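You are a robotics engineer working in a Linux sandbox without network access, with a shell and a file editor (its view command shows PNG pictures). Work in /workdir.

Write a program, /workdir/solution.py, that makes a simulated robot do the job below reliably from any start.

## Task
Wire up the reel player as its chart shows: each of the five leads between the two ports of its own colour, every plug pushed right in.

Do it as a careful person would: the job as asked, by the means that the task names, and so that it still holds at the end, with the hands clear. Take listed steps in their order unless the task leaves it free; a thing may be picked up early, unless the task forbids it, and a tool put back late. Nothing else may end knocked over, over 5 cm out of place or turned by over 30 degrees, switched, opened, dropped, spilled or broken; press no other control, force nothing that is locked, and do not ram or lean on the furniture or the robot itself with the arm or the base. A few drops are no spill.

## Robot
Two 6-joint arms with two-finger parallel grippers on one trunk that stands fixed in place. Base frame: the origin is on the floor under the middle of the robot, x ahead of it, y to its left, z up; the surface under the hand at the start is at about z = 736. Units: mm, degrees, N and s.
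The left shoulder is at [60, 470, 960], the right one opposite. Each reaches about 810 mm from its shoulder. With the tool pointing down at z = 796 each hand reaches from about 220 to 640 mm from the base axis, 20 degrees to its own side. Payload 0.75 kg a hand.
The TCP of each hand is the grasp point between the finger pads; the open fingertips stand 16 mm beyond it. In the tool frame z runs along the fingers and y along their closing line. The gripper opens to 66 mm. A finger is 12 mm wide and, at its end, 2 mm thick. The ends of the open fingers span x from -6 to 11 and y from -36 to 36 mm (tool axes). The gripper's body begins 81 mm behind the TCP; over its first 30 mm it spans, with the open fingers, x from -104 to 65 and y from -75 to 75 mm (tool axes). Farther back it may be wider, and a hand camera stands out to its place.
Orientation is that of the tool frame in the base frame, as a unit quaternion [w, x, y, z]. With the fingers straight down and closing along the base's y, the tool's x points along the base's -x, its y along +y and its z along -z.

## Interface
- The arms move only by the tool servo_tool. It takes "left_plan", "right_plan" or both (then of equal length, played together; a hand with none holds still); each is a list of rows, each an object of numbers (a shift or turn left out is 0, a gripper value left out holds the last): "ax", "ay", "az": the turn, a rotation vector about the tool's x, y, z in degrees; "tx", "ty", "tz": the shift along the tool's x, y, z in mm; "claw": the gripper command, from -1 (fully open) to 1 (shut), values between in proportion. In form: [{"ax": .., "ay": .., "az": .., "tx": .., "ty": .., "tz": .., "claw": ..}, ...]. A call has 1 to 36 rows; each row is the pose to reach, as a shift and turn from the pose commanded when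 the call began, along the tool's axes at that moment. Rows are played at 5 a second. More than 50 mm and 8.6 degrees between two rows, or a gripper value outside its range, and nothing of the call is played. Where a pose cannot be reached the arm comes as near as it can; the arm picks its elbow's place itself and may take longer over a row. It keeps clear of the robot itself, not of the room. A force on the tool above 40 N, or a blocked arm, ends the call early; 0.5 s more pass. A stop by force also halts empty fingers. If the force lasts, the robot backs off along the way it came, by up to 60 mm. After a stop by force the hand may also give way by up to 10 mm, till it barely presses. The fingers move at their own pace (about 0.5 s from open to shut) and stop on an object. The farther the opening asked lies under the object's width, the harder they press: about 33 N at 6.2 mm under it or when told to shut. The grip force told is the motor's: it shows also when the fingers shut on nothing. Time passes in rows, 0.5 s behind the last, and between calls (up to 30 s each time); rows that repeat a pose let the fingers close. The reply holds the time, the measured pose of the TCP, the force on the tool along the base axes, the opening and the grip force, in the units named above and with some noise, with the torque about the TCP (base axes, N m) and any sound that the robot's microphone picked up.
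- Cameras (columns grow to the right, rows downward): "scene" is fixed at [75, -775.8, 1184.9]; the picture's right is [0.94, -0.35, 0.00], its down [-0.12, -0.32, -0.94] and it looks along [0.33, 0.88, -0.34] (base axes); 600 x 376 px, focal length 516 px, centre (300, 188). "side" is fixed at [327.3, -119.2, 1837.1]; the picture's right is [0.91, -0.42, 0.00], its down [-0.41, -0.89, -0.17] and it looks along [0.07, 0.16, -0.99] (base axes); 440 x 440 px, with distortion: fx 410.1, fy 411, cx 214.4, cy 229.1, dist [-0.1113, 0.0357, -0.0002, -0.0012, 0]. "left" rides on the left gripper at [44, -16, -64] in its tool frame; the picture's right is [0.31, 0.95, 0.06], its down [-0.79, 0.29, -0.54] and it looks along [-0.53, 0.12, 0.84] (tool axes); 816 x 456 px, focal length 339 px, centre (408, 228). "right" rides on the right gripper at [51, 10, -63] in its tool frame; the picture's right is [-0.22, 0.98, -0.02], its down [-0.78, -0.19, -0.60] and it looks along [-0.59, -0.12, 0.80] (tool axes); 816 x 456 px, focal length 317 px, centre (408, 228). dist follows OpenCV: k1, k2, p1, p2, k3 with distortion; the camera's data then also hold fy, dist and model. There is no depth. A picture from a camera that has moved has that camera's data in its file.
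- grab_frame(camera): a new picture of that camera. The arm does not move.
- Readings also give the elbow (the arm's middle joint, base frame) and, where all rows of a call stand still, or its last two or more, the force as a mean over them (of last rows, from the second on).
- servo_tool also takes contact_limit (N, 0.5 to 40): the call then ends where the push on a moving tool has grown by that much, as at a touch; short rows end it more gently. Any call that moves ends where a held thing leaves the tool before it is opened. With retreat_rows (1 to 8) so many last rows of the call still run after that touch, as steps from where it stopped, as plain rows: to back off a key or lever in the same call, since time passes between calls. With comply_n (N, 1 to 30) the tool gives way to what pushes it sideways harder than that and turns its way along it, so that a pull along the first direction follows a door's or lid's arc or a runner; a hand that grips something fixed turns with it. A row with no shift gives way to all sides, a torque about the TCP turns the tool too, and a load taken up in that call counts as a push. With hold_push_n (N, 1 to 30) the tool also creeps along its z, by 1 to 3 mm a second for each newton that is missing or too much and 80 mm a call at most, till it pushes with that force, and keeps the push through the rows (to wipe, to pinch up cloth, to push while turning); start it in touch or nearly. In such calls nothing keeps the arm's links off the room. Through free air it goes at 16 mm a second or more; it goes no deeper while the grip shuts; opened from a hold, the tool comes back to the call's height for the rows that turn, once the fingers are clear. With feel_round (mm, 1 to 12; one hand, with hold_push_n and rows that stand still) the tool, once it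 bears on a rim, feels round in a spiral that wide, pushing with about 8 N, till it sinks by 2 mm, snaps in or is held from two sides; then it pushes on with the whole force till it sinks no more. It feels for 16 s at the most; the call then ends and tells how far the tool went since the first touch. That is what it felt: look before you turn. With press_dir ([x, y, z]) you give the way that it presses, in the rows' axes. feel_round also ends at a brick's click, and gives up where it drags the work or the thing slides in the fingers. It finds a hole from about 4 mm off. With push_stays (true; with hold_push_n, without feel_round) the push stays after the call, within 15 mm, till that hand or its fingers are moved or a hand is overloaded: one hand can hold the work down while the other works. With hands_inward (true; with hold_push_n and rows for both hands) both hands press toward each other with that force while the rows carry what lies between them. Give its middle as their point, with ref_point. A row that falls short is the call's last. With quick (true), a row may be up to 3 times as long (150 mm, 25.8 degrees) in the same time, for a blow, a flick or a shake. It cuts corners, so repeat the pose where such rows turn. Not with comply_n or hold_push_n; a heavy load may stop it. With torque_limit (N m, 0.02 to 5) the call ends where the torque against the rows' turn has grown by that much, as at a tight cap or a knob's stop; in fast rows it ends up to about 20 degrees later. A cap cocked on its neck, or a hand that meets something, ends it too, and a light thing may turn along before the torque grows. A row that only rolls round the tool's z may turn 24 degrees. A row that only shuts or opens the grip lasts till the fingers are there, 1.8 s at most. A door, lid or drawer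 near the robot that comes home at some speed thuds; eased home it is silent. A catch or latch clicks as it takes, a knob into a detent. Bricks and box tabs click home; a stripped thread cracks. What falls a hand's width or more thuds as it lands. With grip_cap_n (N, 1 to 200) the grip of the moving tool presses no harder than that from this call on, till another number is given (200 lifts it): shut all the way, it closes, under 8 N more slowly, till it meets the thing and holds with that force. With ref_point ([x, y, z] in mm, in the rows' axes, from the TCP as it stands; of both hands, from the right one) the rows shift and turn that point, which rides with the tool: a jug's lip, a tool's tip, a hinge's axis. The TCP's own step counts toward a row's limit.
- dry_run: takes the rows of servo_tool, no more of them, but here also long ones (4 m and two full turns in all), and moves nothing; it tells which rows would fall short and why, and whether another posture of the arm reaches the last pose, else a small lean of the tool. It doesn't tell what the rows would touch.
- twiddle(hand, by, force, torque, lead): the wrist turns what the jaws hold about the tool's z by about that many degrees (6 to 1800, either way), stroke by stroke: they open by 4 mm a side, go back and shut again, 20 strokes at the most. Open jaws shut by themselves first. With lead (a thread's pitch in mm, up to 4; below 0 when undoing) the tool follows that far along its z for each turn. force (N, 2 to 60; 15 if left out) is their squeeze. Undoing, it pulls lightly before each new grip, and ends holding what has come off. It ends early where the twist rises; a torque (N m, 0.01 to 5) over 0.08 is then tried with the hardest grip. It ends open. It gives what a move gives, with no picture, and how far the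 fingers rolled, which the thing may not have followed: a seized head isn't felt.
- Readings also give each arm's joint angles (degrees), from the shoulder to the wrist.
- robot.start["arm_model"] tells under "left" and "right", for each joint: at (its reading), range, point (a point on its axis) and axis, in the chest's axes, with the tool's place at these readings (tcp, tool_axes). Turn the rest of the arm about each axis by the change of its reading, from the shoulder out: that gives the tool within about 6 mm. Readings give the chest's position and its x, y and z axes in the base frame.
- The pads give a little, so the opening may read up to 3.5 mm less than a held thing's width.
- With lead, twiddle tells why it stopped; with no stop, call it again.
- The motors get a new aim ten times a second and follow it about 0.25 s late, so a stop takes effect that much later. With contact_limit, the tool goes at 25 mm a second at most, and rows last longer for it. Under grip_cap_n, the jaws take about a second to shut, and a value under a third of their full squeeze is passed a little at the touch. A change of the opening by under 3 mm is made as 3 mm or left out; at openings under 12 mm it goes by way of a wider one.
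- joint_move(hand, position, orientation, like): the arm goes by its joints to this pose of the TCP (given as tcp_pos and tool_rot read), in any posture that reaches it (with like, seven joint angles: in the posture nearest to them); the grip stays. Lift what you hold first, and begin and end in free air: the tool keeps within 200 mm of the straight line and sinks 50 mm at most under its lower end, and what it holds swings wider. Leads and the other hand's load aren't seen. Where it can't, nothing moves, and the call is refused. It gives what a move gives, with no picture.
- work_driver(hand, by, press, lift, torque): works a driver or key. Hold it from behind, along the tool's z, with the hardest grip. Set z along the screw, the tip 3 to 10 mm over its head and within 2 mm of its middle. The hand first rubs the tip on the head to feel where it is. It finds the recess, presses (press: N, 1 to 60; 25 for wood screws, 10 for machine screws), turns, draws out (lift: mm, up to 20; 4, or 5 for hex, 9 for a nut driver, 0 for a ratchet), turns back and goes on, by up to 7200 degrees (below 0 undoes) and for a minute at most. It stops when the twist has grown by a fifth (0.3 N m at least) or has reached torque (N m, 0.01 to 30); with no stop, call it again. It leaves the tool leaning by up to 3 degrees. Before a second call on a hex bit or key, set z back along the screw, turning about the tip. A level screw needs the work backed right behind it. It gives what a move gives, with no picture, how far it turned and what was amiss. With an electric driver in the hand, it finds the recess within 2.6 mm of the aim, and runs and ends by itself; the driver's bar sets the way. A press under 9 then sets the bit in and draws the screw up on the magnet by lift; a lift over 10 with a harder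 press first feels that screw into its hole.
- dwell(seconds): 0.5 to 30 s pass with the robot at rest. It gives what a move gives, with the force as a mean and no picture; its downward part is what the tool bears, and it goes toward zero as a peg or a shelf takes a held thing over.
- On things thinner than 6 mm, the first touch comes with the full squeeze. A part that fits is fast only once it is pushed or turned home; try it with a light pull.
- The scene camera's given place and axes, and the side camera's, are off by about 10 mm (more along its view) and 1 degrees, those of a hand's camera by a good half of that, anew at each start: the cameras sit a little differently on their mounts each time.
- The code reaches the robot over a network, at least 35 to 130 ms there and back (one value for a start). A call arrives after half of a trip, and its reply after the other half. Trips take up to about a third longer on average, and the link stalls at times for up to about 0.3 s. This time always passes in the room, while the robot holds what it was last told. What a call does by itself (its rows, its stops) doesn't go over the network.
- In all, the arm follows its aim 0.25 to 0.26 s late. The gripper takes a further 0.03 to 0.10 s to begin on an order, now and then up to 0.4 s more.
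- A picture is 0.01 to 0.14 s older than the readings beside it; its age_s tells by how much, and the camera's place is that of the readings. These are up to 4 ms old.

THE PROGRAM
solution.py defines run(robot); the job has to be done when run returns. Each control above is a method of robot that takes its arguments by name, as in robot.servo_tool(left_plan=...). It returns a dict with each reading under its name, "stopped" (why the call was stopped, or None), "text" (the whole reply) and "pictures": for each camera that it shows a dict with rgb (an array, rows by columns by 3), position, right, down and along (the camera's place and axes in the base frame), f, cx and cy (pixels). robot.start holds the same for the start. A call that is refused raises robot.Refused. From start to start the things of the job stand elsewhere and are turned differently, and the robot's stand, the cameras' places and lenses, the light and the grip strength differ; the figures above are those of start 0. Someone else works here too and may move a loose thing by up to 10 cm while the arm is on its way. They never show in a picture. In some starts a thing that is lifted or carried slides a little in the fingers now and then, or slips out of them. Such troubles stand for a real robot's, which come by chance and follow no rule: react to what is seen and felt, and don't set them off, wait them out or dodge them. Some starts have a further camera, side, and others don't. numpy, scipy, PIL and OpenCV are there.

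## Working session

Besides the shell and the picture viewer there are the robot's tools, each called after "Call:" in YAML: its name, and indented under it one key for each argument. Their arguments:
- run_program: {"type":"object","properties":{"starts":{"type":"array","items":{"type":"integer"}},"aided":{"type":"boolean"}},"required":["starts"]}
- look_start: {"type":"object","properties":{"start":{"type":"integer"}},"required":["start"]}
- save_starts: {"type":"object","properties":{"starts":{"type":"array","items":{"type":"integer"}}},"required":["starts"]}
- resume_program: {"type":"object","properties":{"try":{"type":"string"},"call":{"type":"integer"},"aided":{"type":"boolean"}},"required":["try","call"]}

Start 0 reads:
time_s: 0.0
left_tcp_pos: [322.4, 142.5, 1000.1]
left_tool_rot: [-0.007, 0.002, 1.0, 0.007]
left_ft_force: [-0.4, -0.9, 0.2]
left_wrist_torque: [-0.04, -0.02, -0.03]
left_width: 66.1
left_gripper_force: 0.0
left_joint angles: [51.2, 13.1, 0.0, 84.4, 0.1, 83.7, 51.0]
left_elbow: [139.1, 371.9, 1239.0]
right_tcp_pos: [334.9, -107.8, 993.9]
right_tool_rot: [-0.006, -0.003, 1.0, -0.005]
right_ft_force: [0.1, 0.2, 0.6]
right_wrist_torque: [0.02, 0.01, 0.01]
right_width: 66.1
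right_gripper_force: 0.0
right_joint angles: [52.7, 20.2, 0.0, 75.1, 0.2, 85.7, 52.4]
right_elbow: [155.9, -343.1, 1221.1]
chest position: [-0.1, 0.1, 960.0]
chest axes: [[1.0, -0.0002, 0.0], [0.0002, 1.0, 0.0], [0.0, 0.0, 1.0]]
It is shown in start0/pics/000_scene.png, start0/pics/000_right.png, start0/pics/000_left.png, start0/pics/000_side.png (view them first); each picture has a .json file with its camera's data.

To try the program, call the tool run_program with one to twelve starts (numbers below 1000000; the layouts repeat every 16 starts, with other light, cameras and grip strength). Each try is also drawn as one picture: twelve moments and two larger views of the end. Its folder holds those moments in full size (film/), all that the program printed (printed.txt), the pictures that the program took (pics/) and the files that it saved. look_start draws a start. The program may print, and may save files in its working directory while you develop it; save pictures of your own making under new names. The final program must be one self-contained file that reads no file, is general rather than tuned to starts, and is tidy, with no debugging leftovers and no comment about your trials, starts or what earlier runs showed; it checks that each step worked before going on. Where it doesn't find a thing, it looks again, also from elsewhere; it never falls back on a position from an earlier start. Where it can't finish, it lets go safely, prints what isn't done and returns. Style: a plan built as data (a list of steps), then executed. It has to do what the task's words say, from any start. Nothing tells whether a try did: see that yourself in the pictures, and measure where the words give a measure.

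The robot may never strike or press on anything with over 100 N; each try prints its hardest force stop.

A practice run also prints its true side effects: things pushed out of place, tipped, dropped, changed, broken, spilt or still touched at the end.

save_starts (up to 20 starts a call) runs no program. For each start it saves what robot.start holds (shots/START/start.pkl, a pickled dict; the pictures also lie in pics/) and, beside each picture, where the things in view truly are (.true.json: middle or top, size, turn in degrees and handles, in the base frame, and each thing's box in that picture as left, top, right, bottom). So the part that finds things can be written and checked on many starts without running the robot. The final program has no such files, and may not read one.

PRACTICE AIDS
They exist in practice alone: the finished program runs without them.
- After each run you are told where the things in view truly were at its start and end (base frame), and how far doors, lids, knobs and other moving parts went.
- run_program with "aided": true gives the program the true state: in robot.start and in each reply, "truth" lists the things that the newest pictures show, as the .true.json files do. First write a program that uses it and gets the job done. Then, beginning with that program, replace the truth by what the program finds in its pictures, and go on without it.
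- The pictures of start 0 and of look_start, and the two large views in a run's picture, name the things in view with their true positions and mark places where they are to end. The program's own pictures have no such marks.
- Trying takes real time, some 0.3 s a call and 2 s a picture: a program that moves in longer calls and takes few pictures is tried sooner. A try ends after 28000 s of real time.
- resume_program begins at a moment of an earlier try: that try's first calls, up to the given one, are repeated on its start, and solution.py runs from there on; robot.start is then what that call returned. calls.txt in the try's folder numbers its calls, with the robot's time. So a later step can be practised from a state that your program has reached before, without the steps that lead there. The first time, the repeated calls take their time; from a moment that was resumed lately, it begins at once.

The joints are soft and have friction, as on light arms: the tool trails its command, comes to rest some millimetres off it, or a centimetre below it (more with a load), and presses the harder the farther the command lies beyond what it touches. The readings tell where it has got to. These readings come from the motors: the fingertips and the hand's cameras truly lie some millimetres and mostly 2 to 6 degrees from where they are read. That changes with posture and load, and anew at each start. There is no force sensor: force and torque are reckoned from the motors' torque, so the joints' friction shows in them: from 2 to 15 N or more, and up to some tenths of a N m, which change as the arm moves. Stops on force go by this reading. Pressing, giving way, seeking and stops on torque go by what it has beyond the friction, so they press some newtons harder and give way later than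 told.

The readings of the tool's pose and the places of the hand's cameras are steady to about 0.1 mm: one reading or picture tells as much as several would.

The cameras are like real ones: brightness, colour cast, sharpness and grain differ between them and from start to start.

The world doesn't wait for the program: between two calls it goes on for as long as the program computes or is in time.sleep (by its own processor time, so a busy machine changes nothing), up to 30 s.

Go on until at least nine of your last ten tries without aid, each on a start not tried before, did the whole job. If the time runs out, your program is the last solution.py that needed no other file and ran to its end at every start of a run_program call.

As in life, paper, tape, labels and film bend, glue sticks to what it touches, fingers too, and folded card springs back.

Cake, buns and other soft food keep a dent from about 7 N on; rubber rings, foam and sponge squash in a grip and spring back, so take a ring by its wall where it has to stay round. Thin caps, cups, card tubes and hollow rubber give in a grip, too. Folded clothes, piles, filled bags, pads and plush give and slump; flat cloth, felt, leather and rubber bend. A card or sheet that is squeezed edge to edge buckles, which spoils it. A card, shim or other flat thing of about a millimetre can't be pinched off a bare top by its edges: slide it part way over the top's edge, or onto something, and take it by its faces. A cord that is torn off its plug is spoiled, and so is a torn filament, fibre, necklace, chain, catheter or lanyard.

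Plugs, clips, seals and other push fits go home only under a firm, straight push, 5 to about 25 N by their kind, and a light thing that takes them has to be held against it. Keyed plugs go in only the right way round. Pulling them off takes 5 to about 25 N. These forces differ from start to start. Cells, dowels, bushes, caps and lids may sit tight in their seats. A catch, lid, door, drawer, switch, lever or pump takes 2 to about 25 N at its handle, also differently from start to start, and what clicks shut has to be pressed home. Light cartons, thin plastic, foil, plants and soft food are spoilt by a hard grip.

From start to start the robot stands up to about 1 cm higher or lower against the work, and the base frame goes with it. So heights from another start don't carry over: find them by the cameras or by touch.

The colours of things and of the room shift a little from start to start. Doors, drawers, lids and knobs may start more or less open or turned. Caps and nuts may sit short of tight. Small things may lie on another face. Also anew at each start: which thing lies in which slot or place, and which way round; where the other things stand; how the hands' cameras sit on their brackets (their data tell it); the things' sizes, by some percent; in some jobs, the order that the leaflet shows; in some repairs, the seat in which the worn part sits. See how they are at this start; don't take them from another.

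```bash
cd /workdir; ls -laR . | head -50; cat start0/pics/*.json; nproc; free -g; python3 -c "import cv2, scipy, numpy; print(cv2.__version__, scipy.__version__, numpy.__version__)"
```

```text
.:
total 16
drwxr-xr-x  4 agent agent 4096 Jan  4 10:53 .
drwxr-xr-x 22 root  root  4096 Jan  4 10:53 ..
drwxr-xr-x  2 agent agent 4096 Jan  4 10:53 pics
drwxr-xr-x  3 agent agent 4096 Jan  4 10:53 start0

./pics:
total 8
drwxr-xr-x 2 agent agent 4096 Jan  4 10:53 .
drwxr-xr-x 4 agent agent 4096 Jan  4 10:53 ..

./start0:
total 12
drwxr-xr-x 3 agent agent 4096 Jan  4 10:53 .
drwxr-xr-x 4 agent agent 4096 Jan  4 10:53 ..
drwxr-xr-x 2 agent agent 4096 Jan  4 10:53 pics

./start0/pics:
total 1708
drwxr-xr-x 2 agent agent   4096 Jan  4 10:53 .
drwxr-xr-x 3 agent agent   4096 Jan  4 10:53 ..
-rw-r--r-- 1 agent agent    196 Jan  1  1970 000_left.json
-rw-r--r-- 1 agent agent 482944 Jan  1  1970 000_left.png
-rw-r--r-- 1 agent agent    195 Jan  1  1970 000_right.json
-rw-r--r-- 1 agent agent 579662 Jan  1  1970 000_right.png
-rw-r--r-- 1 agent agent    195 Jan  1  1970 000_scene.json
-rw-r--r-- 1 agent agent 347716 Jan  1  1970 000_scene.png
-rw-r--r-- 1 agent agent    276 Jan  1  1970 000_side.json
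-rw-r--r-- 1 agent agent 311090 Jan  1  1970 000_side.png
{"position": [278.8, 127.2, 1064.6], "right": [-0.3063, 0.951, -0.0413], "down": [0.7961, 0.2798, 0.5367], "along": [0.5219, 0.1315, -0.8428], "f": 339.2, "cx": 408.0, "cy": 228.0, "age_s": 0.029}{"position": [285.9, -98.1, 1056.9], "right": [0.2145, 0.9767, 0.0038], "down": [0.7859, -0.1749, 0.5931], "along": [0.58, -0.1242, -0.8052], "f": 317.2, "cx": 408.0, "cy": 228.0, "age_s": 0.053}{"position": [75.0, -775.8, 1184.9], "right": [0.938, -0.3467, 0.0], "down": [-0.1185, -0.3206, -0.9398], "along": [0.3259, 0.8815, -0.3418], "f": 516.5, "cx": 300.0, "cy": 188.0, "age_s": 0.031}{"position": [327.3, -119.2, 1837.1], "right": [0.9079, -0.4192, 0.0], "down": [-0.4129, -0.8944, -0.172], "along": [0.0721, 0.1561, -0.9851], "f": 410.1, "cx": 214.4, "cy": 229.1, "fy": 411.0, "dist": [-0.1113, 0.0357, -0.0002, -0.0012, 0], "model": "radial", "age_s": 0.027}2
               total        used        free      shared  buff/cache   available
Mem:               3           0           3           0           0           3
Swap:              0           0           0
4.12.0 1.16.1 2.3.5
```

View /workdir/start0/pics/000_scene.png

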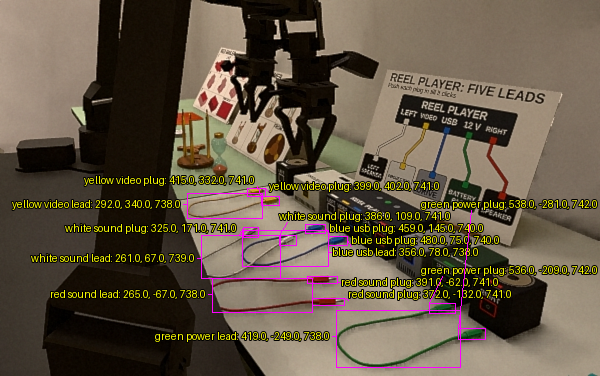

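View /workdir/start0/pics/000_right.png

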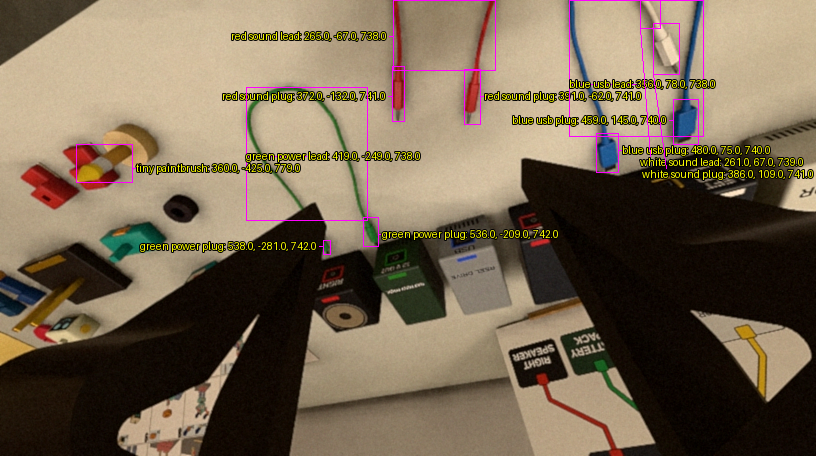

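View /workdir/start0/pics/000_left.png

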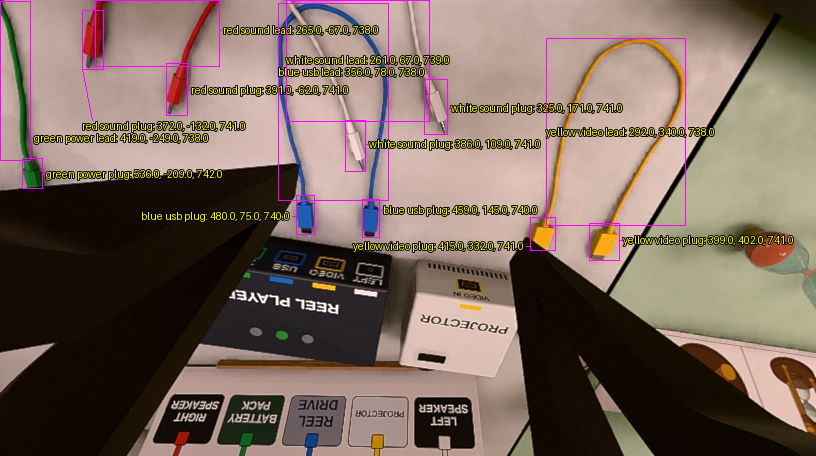

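View /workdir/start0/pics/000_side.png

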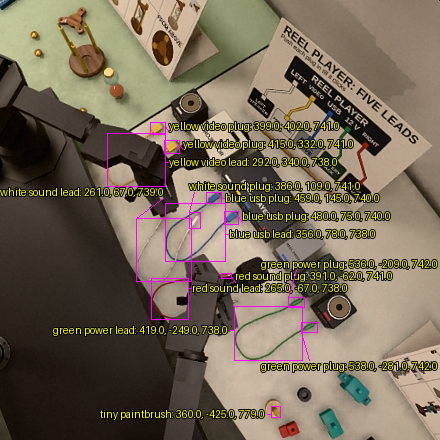

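Call:
save_starts:
  starts: [0,1,2,3,4,5,6,7,8,9,10,11,12,13,14,15]

```text
shots/0: start.pkl, pics/000_scene.true.json, pics/000_right.true.json, pics/000_left.true.json, pics/000_side.true.json
shots/1: start.pkl, pics/000_scene.true.json, pics/000_right.true.json, pics/000_left.true.json, pics/000_side.true.json
shots/2: start.pkl, pics/000_scene.true.json, pics/000_right.true.json, pics/000_left.true.json, pics/000_side.true.json
shots/3: start.pkl, pics/000_scene.true.json, pics/000_right.true.json, pics/000_left.true.json, pics/000_side.true.json
shots/4: start.pkl, pics/000_scene.true.json, pics/000_right.true.json, pics/000_left.true.json, pics/000_side.true.json
shots/5: start.pkl, pics/000_scene.true.json, pics/000_right.true.json, pics/000_left.true.json, pics/000_side.true.json
shots/6: start.pkl, pics/000_scene.true.json, pics/000_right.true.json, pics/000_left.true.json, pics/000_side.true.json
shots/7: start.pkl, pics/000_scene.true.json, pics/000_right.true.json, pics/000_left.true.json, pics/000_side.true.json
shots/8: start.pkl, pics/000_scene.true.json, pics/000_right.true.json, pics/000_left.true.json, pics/000_side.true.json
shots/9: start.pkl, pics/000_scene.true.json, pics/000_right.true.json, pics/000_left.true.json, pics/000_side.true.json
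shots/10: start.pkl, pics/000_scene.true.json, pics/000_right.true.json, pics/000_left.true.json, pics/000_side.true.json
shots/11: start.pkl, pics/000_scene.true.json, pics/000_right.true.json, pics/000_left.true.json, pics/000_side.true.json
shots/12: start.pkl, pics/000_scene.true.json, pics/000_right.true.json, pics/000_left.true.json, pics/000_side.true.json
shots/13: start.pkl, pics/000_scene.true.json, pics/000_right.true.json, pics/000_left.true.json, pics/000_side.true.json
shots/14: start.pkl, pics/000_scene.true.json, pics/000_right.true.json, pics/000_left.true.json, pics/000_side.true.json
shots/15: start.pkl, pics/000_scene.true.json, pics/000_right.true.json, pics/000_left.true.json, pics/000_side.true.json
```

```bash
cd /workdir; ls shots/0/pics; for f in shots/0/pics/*.true.json; do echo $f; cat $f; echo; done; python3 -c "
import pickle
d=pickle.load(open('shots/0/start.pkl','rb'))
for k,v in d.items():
    if k=='pictures':
        for c,p in v.items(): print(c,{a:(b if a!='rgb' else b.shape) for a,b in p.items()})
    else: print(k,v)
"
```

```text
000_left.json
000_left.png
000_left.true.json
000_right.json
000_right.png
000_right.true.json
000_scene.json
000_scene.png
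000_scene.true.json
000_side.json
000_side.png
000_side.true.json
shots/0/pics/000_left.true.json
{"time_s": 0.0, "things": [{"name": "red sound lead", "centre": [265.0, -67.0, 738.0], "corners": [[200.0, -87.0, 738.0], [349.0, -126.0, 741.0], [367.0, -56.0, 741.0], [205.0, -23.0, 738.0]], "top_z": 741.0, "box": [95, 0, 219, 66]}, {"name": "red sound plug", "centre": [391.0, -62.0, 741.0], "size": [12.0, 10.0, 52.0], "yaw": -105.0, "tilt": 90, "foot_top_z": [736.0, 746.0], "box": [166, 63, 187, 115]}, {"name": "red sound plug", "centre": [372.0, -132.0, 741.0], "size": [12.0, 10.0, 52.0], "yaw": -105.0, "tilt": 90, "foot_top_z": [736.0, 746.0], "box": [82, 10, 103, 69]}, {"name": "blue usb lead", "centre": [356.0, 78.0, 738.0], "corners": [[290.0, 91.0, 738.0], [300.0, 28.0, 738.0], [459.0, 69.0, 740.0], [438.0, 140.0, 740.0]], "top_z": 740.0, "box": [278, 3, 388, 200]}, {"name": "blue usb plug", "centre": [459.0, 145.0, 740.0], "size": [16.0, 10.0, 47.0], "yaw": -77.0, "tilt": 90, "foot_top_z": [736.0, 745.0], "box": [362, 199, 379, 237]}, {"name": "blue usb plug", "centre": [480.0, 75.0, 740.0], "size": [16.0, 10.0, 47.0], "yaw": -74.0, "tilt": 90, "foot_top_z": [736.0, 745.0], "box": [296, 195, 314, 234]}, {"name": "white sound lead", "centre": [261.0, 67.0, 739.0], "corners": [[187.0, 51.0, 738.0], [231.0, 2.0, 740.0], [366.0, 97.0, 741.0], [307.0, 156.0, 741.0]], "top_z": 742.0, "box": [286, 0, 429, 121]}, {"name": "white sound plug", "centre": [325.0, 171.0, 741.0], "size": [12.0, 10.0, 52.0], "yaw": -50.0, "tilt": 90, "foot_top_z": [736.0, 746.0], "box": [424, 79, 447, 134]}, {"name": "white sound plug", "centre": [386.0, 109.0, 741.0], "size": [12.0, 10.0, 52.0], "yaw": -58.0, "tilt": 90, "foot_top_z": [736.0, 746.0], "box": [345, 120, 365, 171]}, {"name": "green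 power lead", "centre": [419.0, -249.0, 738.0], "corners": [[357.0, -286.0, 738.0], [517.0, -282.0, 742.0], [514.0, -210.0, 742.0], [354.0, -216.0, 738.0]], "top_z": 742.0, "box": [0, 1, 30, 160]}, {"name": "green power plug", "centre": [536.0, -209.0, 742.0], "size": [12.0, 12.0, 47.0], "yaw": -88.0, "tilt": 90, "foot_top_z": [735.0, 748.0], "box": [22, 158, 42, 188]}, {"name": "green power plug", "centre": [538.0, -281.0, 742.0], "size": [12.0, 12.0, 47.0], "yaw": -88.0, "tilt": 90, "foot_top_z": [735.0, 748.0]}, {"name": "yellow video lead", "centre": [292.0, 340.0, 738.0], "corners": [[230.0, 366.0, 738.0], [234.0, 293.0, 738.0], [394.0, 327.0, 741.0], [378.0, 397.0, 741.0]], "top_z": 741.0, "box": [546, 38, 685, 225]}, {"name": "yellow video plug", "centre": [399.0, 402.0, 741.0], "size": [20.0, 11.0, 47.0], "yaw": -77.0, "tilt": 90, "foot_top_z": [736.0, 747.0], "box": [589, 223, 619, 260]}, {"name": "yellow video plug", "centre": [415.0, 332.0, 741.0], "size": [20.0, 11.0, 47.0], "yaw": -77.0, "tilt": 90, "foot_top_z": [736.0, 747.0], "box": [530, 217, 555, 250]}, {"name": "tiny paintbrush", "centre": [360.0, -425.0, 779.0], "size": [15.0, 15.0, 79.0], "yaw": 99.0, "tilt": 0, "foot_top_z": [740.0, 819.0]}]}
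shots/0/pics/000_right.true.json
{"time_s": 0.0, "things": [{"name": "red sound lead", "centre": [265.0, -67.0, 738.0], "corners": [[200.0, -87.0, 738.0], [349.0, -126.0, 741.0], [367.0, -56.0, 741.0], [205.0, -23.0, 738.0]], "top_z": 741.0, "box": [393, 0, 495, 70]}, {"name": "red sound plug", "centre": [391.0, -62.0, 741.0], "size": [12.0, 10.0, 52.0], "yaw": -105.0, "tilt": 90, "foot_top_z": [736.0, 746.0], "box": [464, 69, 480, 124]}, {"name": "red sound plug", "centre": [372.0, -132.0, 741.0], "size": [12.0, 10.0, 52.0], "yaw": -105.0, "tilt": 90, "foot_top_z": [736.0, 746.0], "box": [392, 66, 404, 121]}, {"name": "blue usb lead", "centre": [356.0, 78.0, 738.0], "corners": [[290.0, 91.0, 738.0], [300.0, 28.0, 738.0], [459.0, 69.0, 740.0], [438.0, 140.0, 740.0]], "top_z": 740.0, "box": [569, 0, 703, 136]}, {"name": "blue usb plug", "centre": [459.0, 145.0, 740.0], "size": [16.0, 10.0, 47.0], "yaw": -77.0, "tilt": 90, "foot_top_z": [736.0, 745.0], "box": [673, 99, 698, 144]}, {"name": "blue usb plug", "centre": [480.0, 75.0, 740.0], "size": [16.0, 10.0, 47.0], "yaw": -74.0, "tilt": 90, "foot_top_z": [736.0, 745.0], "box": [596, 133, 618, 172]}, {"name": "white sound lead", "centre": [261.0, 67.0, 739.0], "corners": [[187.0, 51.0, 738.0], [231.0, 2.0, 740.0], [366.0, 97.0, 741.0], [307.0, 156.0, 741.0]], "top_z": 742.0, "box": [640, 0, 660, 28]}, {"name": "white sound plug", "centre": [325.0, 171.0, 741.0], "size": [12.0, 10.0, 52.0], "yaw": -50.0, "tilt": 90, "foot_top_z": [736.0, 746.0]}, {"name": "white sound plug", "centre": [386.0, 109.0, 741.0], "size": [12.0, 10.0, 52.0], "yaw": -58.0, "tilt": 90, "foot_top_z": [736.0, 746.0], "box": [653, 23, 679, 74]}, {"name": "green power lead", "centre": [419.0, -249.0, 738.0], "corners": [[357.0, -286.0, 738.0], [517.0, -282.0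, 742.0], [514.0, -210.0, 742.0], [354.0, -216.0, 738.0]], "top_z": 742.0, "box": [246, 87, 367, 220]}, {"name": "green power plug", "centre": [536.0, -209.0, 742.0], "size": [12.0, 12.0, 47.0], "yaw": -88.0, "tilt": 90, "foot_top_z": [735.0, 748.0], "box": [363, 217, 378, 246]}, {"name": "green power plug", "centre": [538.0, -281.0, 742.0], "size": [12.0, 12.0, 47.0], "yaw": -88.0, "tilt": 90, "foot_top_z": [735.0, 748.0], "box": [323, 240, 330, 254]}, {"name": "yellow video lead", "centre": [292.0, 340.0, 738.0], "corners": [[230.0, 366.0, 738.0], [234.0, 293.0, 738.0], [394.0, 327.0, 741.0], [378.0, 397.0, 741.0]], "top_z": 741.0}, {"name": "yellow video plug", "centre": [399.0, 402.0, 741.0], "size": [20.0, 11.0, 47.0], "yaw": -77.0, "tilt": 90, "foot_top_z": [736.0, 747.0]}, {"name": "yellow video plug", "centre": [415.0, 332.0, 741.0], "size": [20.0, 11.0, 47.0], "yaw": -77.0, "tilt": 90, "foot_top_z": [736.0, 747.0]}, {"name": "tiny paintbrush", "centre": [360.0, -425.0, 779.0], "size": [15.0, 15.0, 79.0], "yaw": 99.0, "tilt": 0, "foot_top_z": [740.0, 819.0], "box": [76, 144, 132, 182]}]}
shots/0/pics/000_scene.true.json
{"time_s": 0.0, "things": [{"name": "red sound lead", "centre": [265.0, -67.0, 738.0], "corners": [[200.0, -87.0, 738.0], [349.0, -126.0, 741.0], [367.0, -56.0, 741.0], [205.0, -23.0, 738.0]], "top_z": 741.0, "box": [212, 278, 312, 312]}, {"name": "red sound plug", "centre": [391.0, -62.0, 741.0], "size": [12.0, 10.0, 52.0], "yaw": -105.0, "tilt": 90, "foot_top_z": [736.0, 746.0], "box": [307, 276, 337, 283]}, {"name": "red sound plug", "centre": [372.0, -132.0, 741.0], "size": [12.0, 10.0, 52.0], "yaw": -105.0, "tilt": 90, "foot_top_z": [736.0, 746.0], "box": [312, 298, 344, 305]}, {"name": "blue usb lead", "centre": [356.0, 78.0, 738.0], "corners":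 [[290.0, 91.0, 738.0], [300.0, 28.0, 738.0], [459.0, 69.0, 740.0], [438.0, 140.0, 740.0]], "top_z": 740.0, "box": [242, 230, 328, 266]}, {"name": "blue usb plug", "centre": [459.0, 145.0, 740.0], "size": [16.0, 10.0, 47.0], "yaw": -77.0, "tilt": 90, "foot_top_z": [736.0, 745.0], "box": [305, 224, 325, 233]}, {"name": "blue usb plug", "centre": [480.0, 75.0, 740.0], "size": [16.0, 10.0, 47.0], "yaw": -74.0, "tilt": 90, "foot_top_z": [736.0, 745.0], "box": [328, 236, 347, 245]}, {"name": "white sound lead", "centre": [261.0, 67.0, 739.0], "corners": [[187.0, 51.0, 738.0], [231.0, 2.0, 740.0], [366.0, 97.0, 741.0], [307.0, 156.0, 741.0]], "top_z": 742.0, "box": [201, 235, 280, 278]}, {"name": "white sound plug", "centre": [325.0, 171.0, 741.0], "size": [12.0, 10.0, 52.0], "yaw": -50.0, "tilt": 90, "foot_top_z": [736.0, 746.0], "box": [243, 227, 258, 237]}, {"name": "white sound plug", "centre": [386.0, 109.0, 741.0], "size": [12.0, 10.0, 52.0], "yaw": -58.0, "tilt": 90, "foot_top_z": [736.0, 746.0], "box": [279, 235, 296, 245]}, {"name": "green power lead", "centre": [419.0, -249.0, 738.0], "corners": [[357.0, -286.0, 738.0], [517.0, -282.0, 742.0], [514.0, -210.0, 742.0], [354.0, -216.0, 738.0]], "top_z": 742.0, "box": [336, 310, 460, 367]}, {"name": "green power plug", "centre": [536.0, -209.0, 742.0], "size": [12.0, 12.0, 47.0], "yaw": -88.0, "tilt": 90, "foot_top_z": [735.0, 748.0], "box": [429, 303, 455, 313]}, {"name": "green power plug", "centre": [538.0, -281.0, 742.0], "size": [12.0, 12.0, 47.0], "yaw": -88.0, "tilt": 90, "foot_top_z": [735.0, 748.0], "box": [458, 328, 485, 339]}, {"name": "yellow video lead", "centre": [292.0, 340.0, 738.0], "corners": [[230.0, 366.0, 738.0], [234.0, 293.0, 738.0], [394.0, 327.0, 741.0], [378.0, 397.0, 741.0]], "top_z": 741.0, "box":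 [187, 193, 262, 218]}, {"name": "yellow video plug", "centre": [399.0, 402.0, 741.0], "size": [20.0, 11.0, 47.0], "yaw": -77.0, "tilt": 90, "foot_top_z": [736.0, 747.0], "box": [247, 188, 265, 196]}, {"name": "yellow video plug", "centre": [415.0, 332.0, 741.0], "size": [20.0, 11.0, 47.0], "yaw": -77.0, "tilt": 90, "foot_top_z": [736.0, 747.0], "box": [261, 196, 279, 205]}, {"name": "tiny paintbrush", "centre": [360.0, -425.0, 779.0], "size": [15.0, 15.0, 79.0], "yaw": 99.0, "tilt": 0, "foot_top_z": [740.0, 819.0]}]}
shots/0/pics/000_side.true.json
{"time_s": 0.0, "things": [{"name": "red sound lead", "centre": [265.0, -67.0, 738.0], "corners": [[200.0, -87.0, 738.0], [349.0, -126.0, 741.0], [367.0, -56.0, 741.0], [205.0, -23.0, 738.0]], "top_z": 741.0, "box": [151, 278, 188, 319]}, {"name": "red sound plug", "centre": [391.0, -62.0, 741.0], "size": [12.0, 10.0, 52.0], "yaw": -105.0, "tilt": 90, "foot_top_z": [736.0, 746.0], "box": [221, 273, 231, 278]}, {"name": "red sound plug", "centre": [372.0, -132.0, 741.0], "size": [12.0, 10.0, 52.0], "yaw": -105.0, "tilt": 90, "foot_top_z": [736.0, 746.0]}, {"name": "blue usb lead", "centre": [356.0, 78.0, 738.0], "corners": [[290.0, 91.0, 738.0], [300.0, 28.0, 738.0], [459.0, 69.0, 740.0], [438.0, 140.0, 740.0]], "top_z": 740.0, "box": [165, 203, 225, 261]}, {"name": "blue usb plug", "centre": [459.0, 145.0, 740.0], "size": [16.0, 10.0, 47.0], "yaw": -77.0, "tilt": 90, "foot_top_z": [736.0, 745.0], "box": [206, 192, 221, 203]}, {"name": "blue usb plug", "centre": [480.0, 75.0, 740.0], "size": [16.0, 10.0, 47.0], "yaw": -74.0, "tilt": 90, "foot_top_z": [736.0, 745.0], "box": [224, 211, 238, 224]}, {"name": "white sound lead", "centre": [261.0, 67.0, 739.0], "corners": [[187.0, 51.0, 738.0], [231.0, 2.0, 740.0], [366.0, 97.0, 741.0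], [307.0, 156.0, 741.0]], "top_z": 742.0, "box": [136, 218, 191, 281]}, {"name": "white sound plug", "centre": [325.0, 171.0, 741.0], "size": [12.0, 10.0, 52.0], "yaw": -50.0, "tilt": 90, "foot_top_z": [736.0, 746.0]}, {"name": "white sound plug", "centre": [386.0, 109.0, 741.0], "size": [12.0, 10.0, 52.0], "yaw": -58.0, "tilt": 90, "foot_top_z": [736.0, 746.0], "box": [189, 212, 200, 228]}, {"name": "green power lead", "centre": [419.0, -249.0, 738.0], "corners": [[357.0, -286.0, 738.0], [517.0, -282.0, 742.0], [514.0, -210.0, 742.0], [354.0, -216.0, 738.0]], "top_z": 742.0, "box": [234, 306, 302, 360]}, {"name": "green power plug", "centre": [536.0, -209.0, 742.0], "size": [12.0, 12.0, 47.0], "yaw": -88.0, "tilt": 90, "foot_top_z": [735.0, 748.0], "box": [288, 297, 304, 307]}, {"name": "green power plug", "centre": [538.0, -281.0, 742.0], "size": [12.0, 12.0, 47.0], "yaw": -88.0, "tilt": 90, "foot_top_z": [735.0, 748.0], "box": [301, 322, 317, 332]}, {"name": "yellow video lead", "centre": [292.0, 340.0, 738.0], "corners": [[230.0, 366.0, 738.0], [234.0, 293.0, 738.0], [394.0, 327.0, 741.0], [378.0, 397.0, 741.0]], "top_z": 741.0, "box": [107, 133, 165, 186]}, {"name": "yellow video plug", "centre": [399.0, 402.0, 741.0], "size": [20.0, 11.0, 47.0], "yaw": -77.0, "tilt": 90, "foot_top_z": [736.0, 747.0], "box": [150, 122, 165, 134]}, {"name": "yellow video plug", "centre": [415.0, 332.0, 741.0], "size": [20.0, 11.0, 47.0], "yaw": -77.0, "tilt": 90, "foot_top_z": [736.0, 747.0], "box": [164, 140, 179, 153]}, {"name": "tiny paintbrush", "centre": [360.0, -425.0, 779.0], "size": [15.0, 15.0, 79.0], "yaw": 99.0, "tilt": 0, "foot_top_z": [740.0, 819.0], "box": [271, 406, 280, 417]}]}
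stopped None
text time_s: 0.0
left_tcp_pos: [322.4, 142.5, 1000.1]
left_tool_rot: [-0.007, 0.002, 1.0, 0.007]
left_ft_force: [-0.4, -0.9, 0.2]
left_wrist_torque: [-0.04, -0.02, -0.03]
left_width: 66.1
left_gripper_force: 0.0
left_joint angles: [51.2, 13.1, 0.0, 84.4, 0.1, 83.7, 51.0]
left_elbow: [139.1, 371.9, 1239.0]
right_tcp_pos: [334.9, -107.8, 993.9]
right_tool_rot: [-0.006, -0.003, 1.0, -0.005]
right_ft_force: [0.1, 0.2, 0.6]
right_wrist_torque: [0.02, 0.01, 0.01]
right_width: 66.1
right_gripper_force: 0.0
right_joint angles: [52.7, 20.2, 0.0, 75.1, 0.2, 85.7, 52.4]
right_elbow: [155.9, -343.1, 1221.1]
chest position: [-0.1, 0.1, 960.0]
chest axes: [[1.0, -0.0002, 0.0], [0.0002, 1.0, 0.0], [0.0, 0.0, 1.0]]
time_s 0.0
left_tcp_pos [322.4, 142.5, 1000.1]
left_tool_rot [-0.007, 0.002, 1.0, 0.007]
left_ft_force [-0.4, -0.9, 0.2]
left_wrist_torque [-0.04, -0.02, -0.03]
left_width 66.1
left_gripper_force 0.0
left_joint angles [51.2, 13.1, 0.0, 84.4, 0.1, 83.7, 51.0]
left_elbow [139.1, 371.9, 1239.0]
right_tcp_pos [334.9, -107.8, 993.9]
right_tool_rot [-0.006, -0.003, 1.0, -0.005]
right_ft_force [0.1, 0.2, 0.6]
right_wrist_torque [0.02, 0.01, 0.01]
right_width 66.1
right_gripper_force 0.0
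right_joint angles [52.7, 20.2, 0.0, 75.1, 0.2, 85.7, 52.4]
right_elbow [155.9, -343.1, 1221.1]
chest position [-0.1, 0.1, 960.0]
chest axes [[1.0, -0.0002, 0.0], [0.0002, 1.0, 0.0], [0.0, 0.0, 1.0]]
scene {'position': array([  75. , -775.8, 1184.9]), 'right': array([ 0.938 , -0.3467,  0.    ]), 'down': array([-0.1185, -0.3206, -0.9398]), 'along': array([ 0.3259,  0.8815, -0.3418]), 'f': 516.5, 'cx': 300.0, 'cy': 188.0, 'age_s': 0.031, 'rgb': (376, 600, 3)}
right {'position': array([ 285.9,  -98.1, 1056.9]), 'right': array([0.2145, 0.9767, 0.0038]), 'down': array([ 0.7859, -0.1749,  0.5931]), 'along': array([ 0.58  , -0.1242, -0.8052]), 'f': 317.2, 'cx': 408.0, 'cy': 228.0, 'age_s': 0.053, 'rgb': (456, 816, 3)}
left {'position': array([ 278.8,  127.2, 1064.6]), 'right': array([-0.3063,  0.951 , -0.0413]), 'down': array([0.7961, 0.2798, 0.5367]), 'along': array([ 0.5219,  0.1315, -0.8428]), 'f': 339.2, 'cx': 408.0, 'cy': 228.0, 'age_s': 0.029, 'rgb': (456, 816, 3)}
side {'position': array([ 327.3, -119.2, 1837.1]), 'right': array([ 0.9079, -0.4192,  0.    ]), 'down': array([-0.4129, -0.8944, -0.172 ]), 'along': array([ 0.0721,  0.1561, -0.9851]), 'f': 410.1, 'cx': 214.4, 'cy': 229.1, 'fy': 411.0, 'dist': array([-0.1113,  0.0357, -0.0002, -0.0012,  0.    ]), 'model': 'radial', 'age_s': 0.027, 'rgb': (440, 440, 3)}
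arm_model {'left': {'at': [51.24, 13.07, 0.01, 84.38, 0.15, 83.66, 51.01], 'range': [[-175.0, 175.0], [-104.0, 70.0], [0.0, 0.0], [2.0, 178.0], [-175.0, 175.0], [-105.0, 126.0], [-175.0, 175.0]], 'point': [[60.0, 470.0, -48.0], [60.0, 470.0, 0.0], [60.0, 470.0, 0.0], [138.8, 371.9, 278.8], [262.9, 217.2, 252.8], [325.0, 139.9, 239.8], [323.5, 141.3, 135.1]], 'axis': [[0.0, 0.0, -1.0], [0.7798, 0.626, 0.0], [0.0, 0.0, 0.0], [0.7798, 0.626, 0.0], [-0.6208, 0.7732, 0.1297], [0.7796, 0.6263, -0.0025], [0.0142, -0.0136, 0.9998]], 'slides': [False, False, False, False, False, False, False], 'tcp': [322.3, 142.6, 40.1], 'tool_axes': [[-0.9999, 0.0029, 0.0134], [0.0031, 0.9999, 0.0136], [-0.0134, 0.0136, -0.9998]]}, 'right': {'at': [52.73, 20.18, 0.0, 75.07, 0.22, 85.71, 52.37], 'range': [[-175.0, 175.0], [-104.0, 70.0], [0.0, 0.0], [2.0, 178.0], [-175.0, 175.0], [-105.0, 126.0], [-175.0, 175.0]], 'point': [[60.0, -470.0, -48.1], [60.0, -470.0, 0.0], [60.0, -470.0, 0.0], [156.5, -343.2, 261.1], [277.1, -184.7, 242.8], [337.4, -105.5, 233.6], [336.0, -106.6, 128.9]], 'axis': [[0.0, 0.0, 1.0], [-0.7958, 0.6056, 0.0], [0.0, 0.0, 0.0], [-0.7958, 0.6056, 0.0], [0.6031, 0.7924, -0.0915], [-0.7955, 0.6059, 0.0038], [-0.0132, -0.011, -0.9999]], 'slides': [False, False, False, False, False, False, False], 'tcp': [334.9, -107.6, 33.9], 'tool_axes': [[-0.9999, -0.0051, 0.0125], [-0.0053, 0.9999, -0.0109], [-0.0124, -0.011, -0.9999]]}}
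```

```bash
cd /workdir; mkdir -p v; python3 -c "
import cv2, numpy as np, os
for cam in ['scene','side','left','right']:
    ims=[cv2.imread(f'shots/{s}/pics/000_{cam}.png') for s in range(16)]
    print(cam,[i.shape for i in ims])
    H=max(i.shape[0] for i in ims);W=max(i.shape[1] for i in ims)
    ims=[cv2.copyMakeBorder(i,0,H-i.shape[0],0,W-i.shape[1],0) for i in ims]
    for k,i in enumerate(ims): cv2.putText(i,str(k),(5,25),0,1,(0,255,255),2)
    n=4 if cam=='side' else (3 if cam=='scene' else 2)
    if cam=='side':
        cv2.imwrite(f'v/{cam}_a.png',np.vstack([np.hstack(ims[r*4:r*4+4]) for r in range(4)]))
    else:
        for h in range(2):
            cv2.imwrite(f'v/{cam}_{h}.png',np.vstack([np.hstack(ims[h*8+r*2:h*8+r*2+2]) for r in range(4)]))
"
```

```text
scene [(376, 600, 3), (376, 600, 3), (376, 600, 3), (376, 600, 3), (376, 600, 3), (376, 600, 3), (376, 600, 3), (376, 600, 3), (376, 600, 3), (376, 600, 3), (376, 600, 3), (376, 600, 3), (376, 600, 3), (376, 600, 3), (376, 600, 3), (376, 600, 3)]
side [(440, 440, 3), (440, 440, 3), (440, 440, 3), (440, 440, 3), (440, 440, 3), (440, 440, 3), (440, 440, 3), (440, 440, 3), (440, 440, 3), (440, 440, 3), (440, 440, 3), (440, 440, 3), (440, 440, 3), (440, 440, 3), (440, 440, 3), (440, 440, 3)]
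left [(456, 816, 3), (456, 816, 3), (456, 816, 3), (456, 816, 3), (456, 816, 3), (456, 816, 3), (456, 816, 3), (456, 816, 3), (456, 816, 3), (456, 816, 3), (456, 816, 3), (456, 816, 3), (456, 816, 3), (456, 816, 3), (456, 816, 3), (456, 816, 3)]
right [(456, 816, 3), (456, 816, 3), (456, 816, 3), (456, 816, 3), (456, 816, 3), (456, 816, 3), (456, 816, 3), (456, 816, 3), (456, 816, 3), (456, 816, 3), (456, 816, 3), (456, 816, 3), (456, 816, 3), (456, 816, 3), (456, 816, 3), (456, 816, 3)]
```

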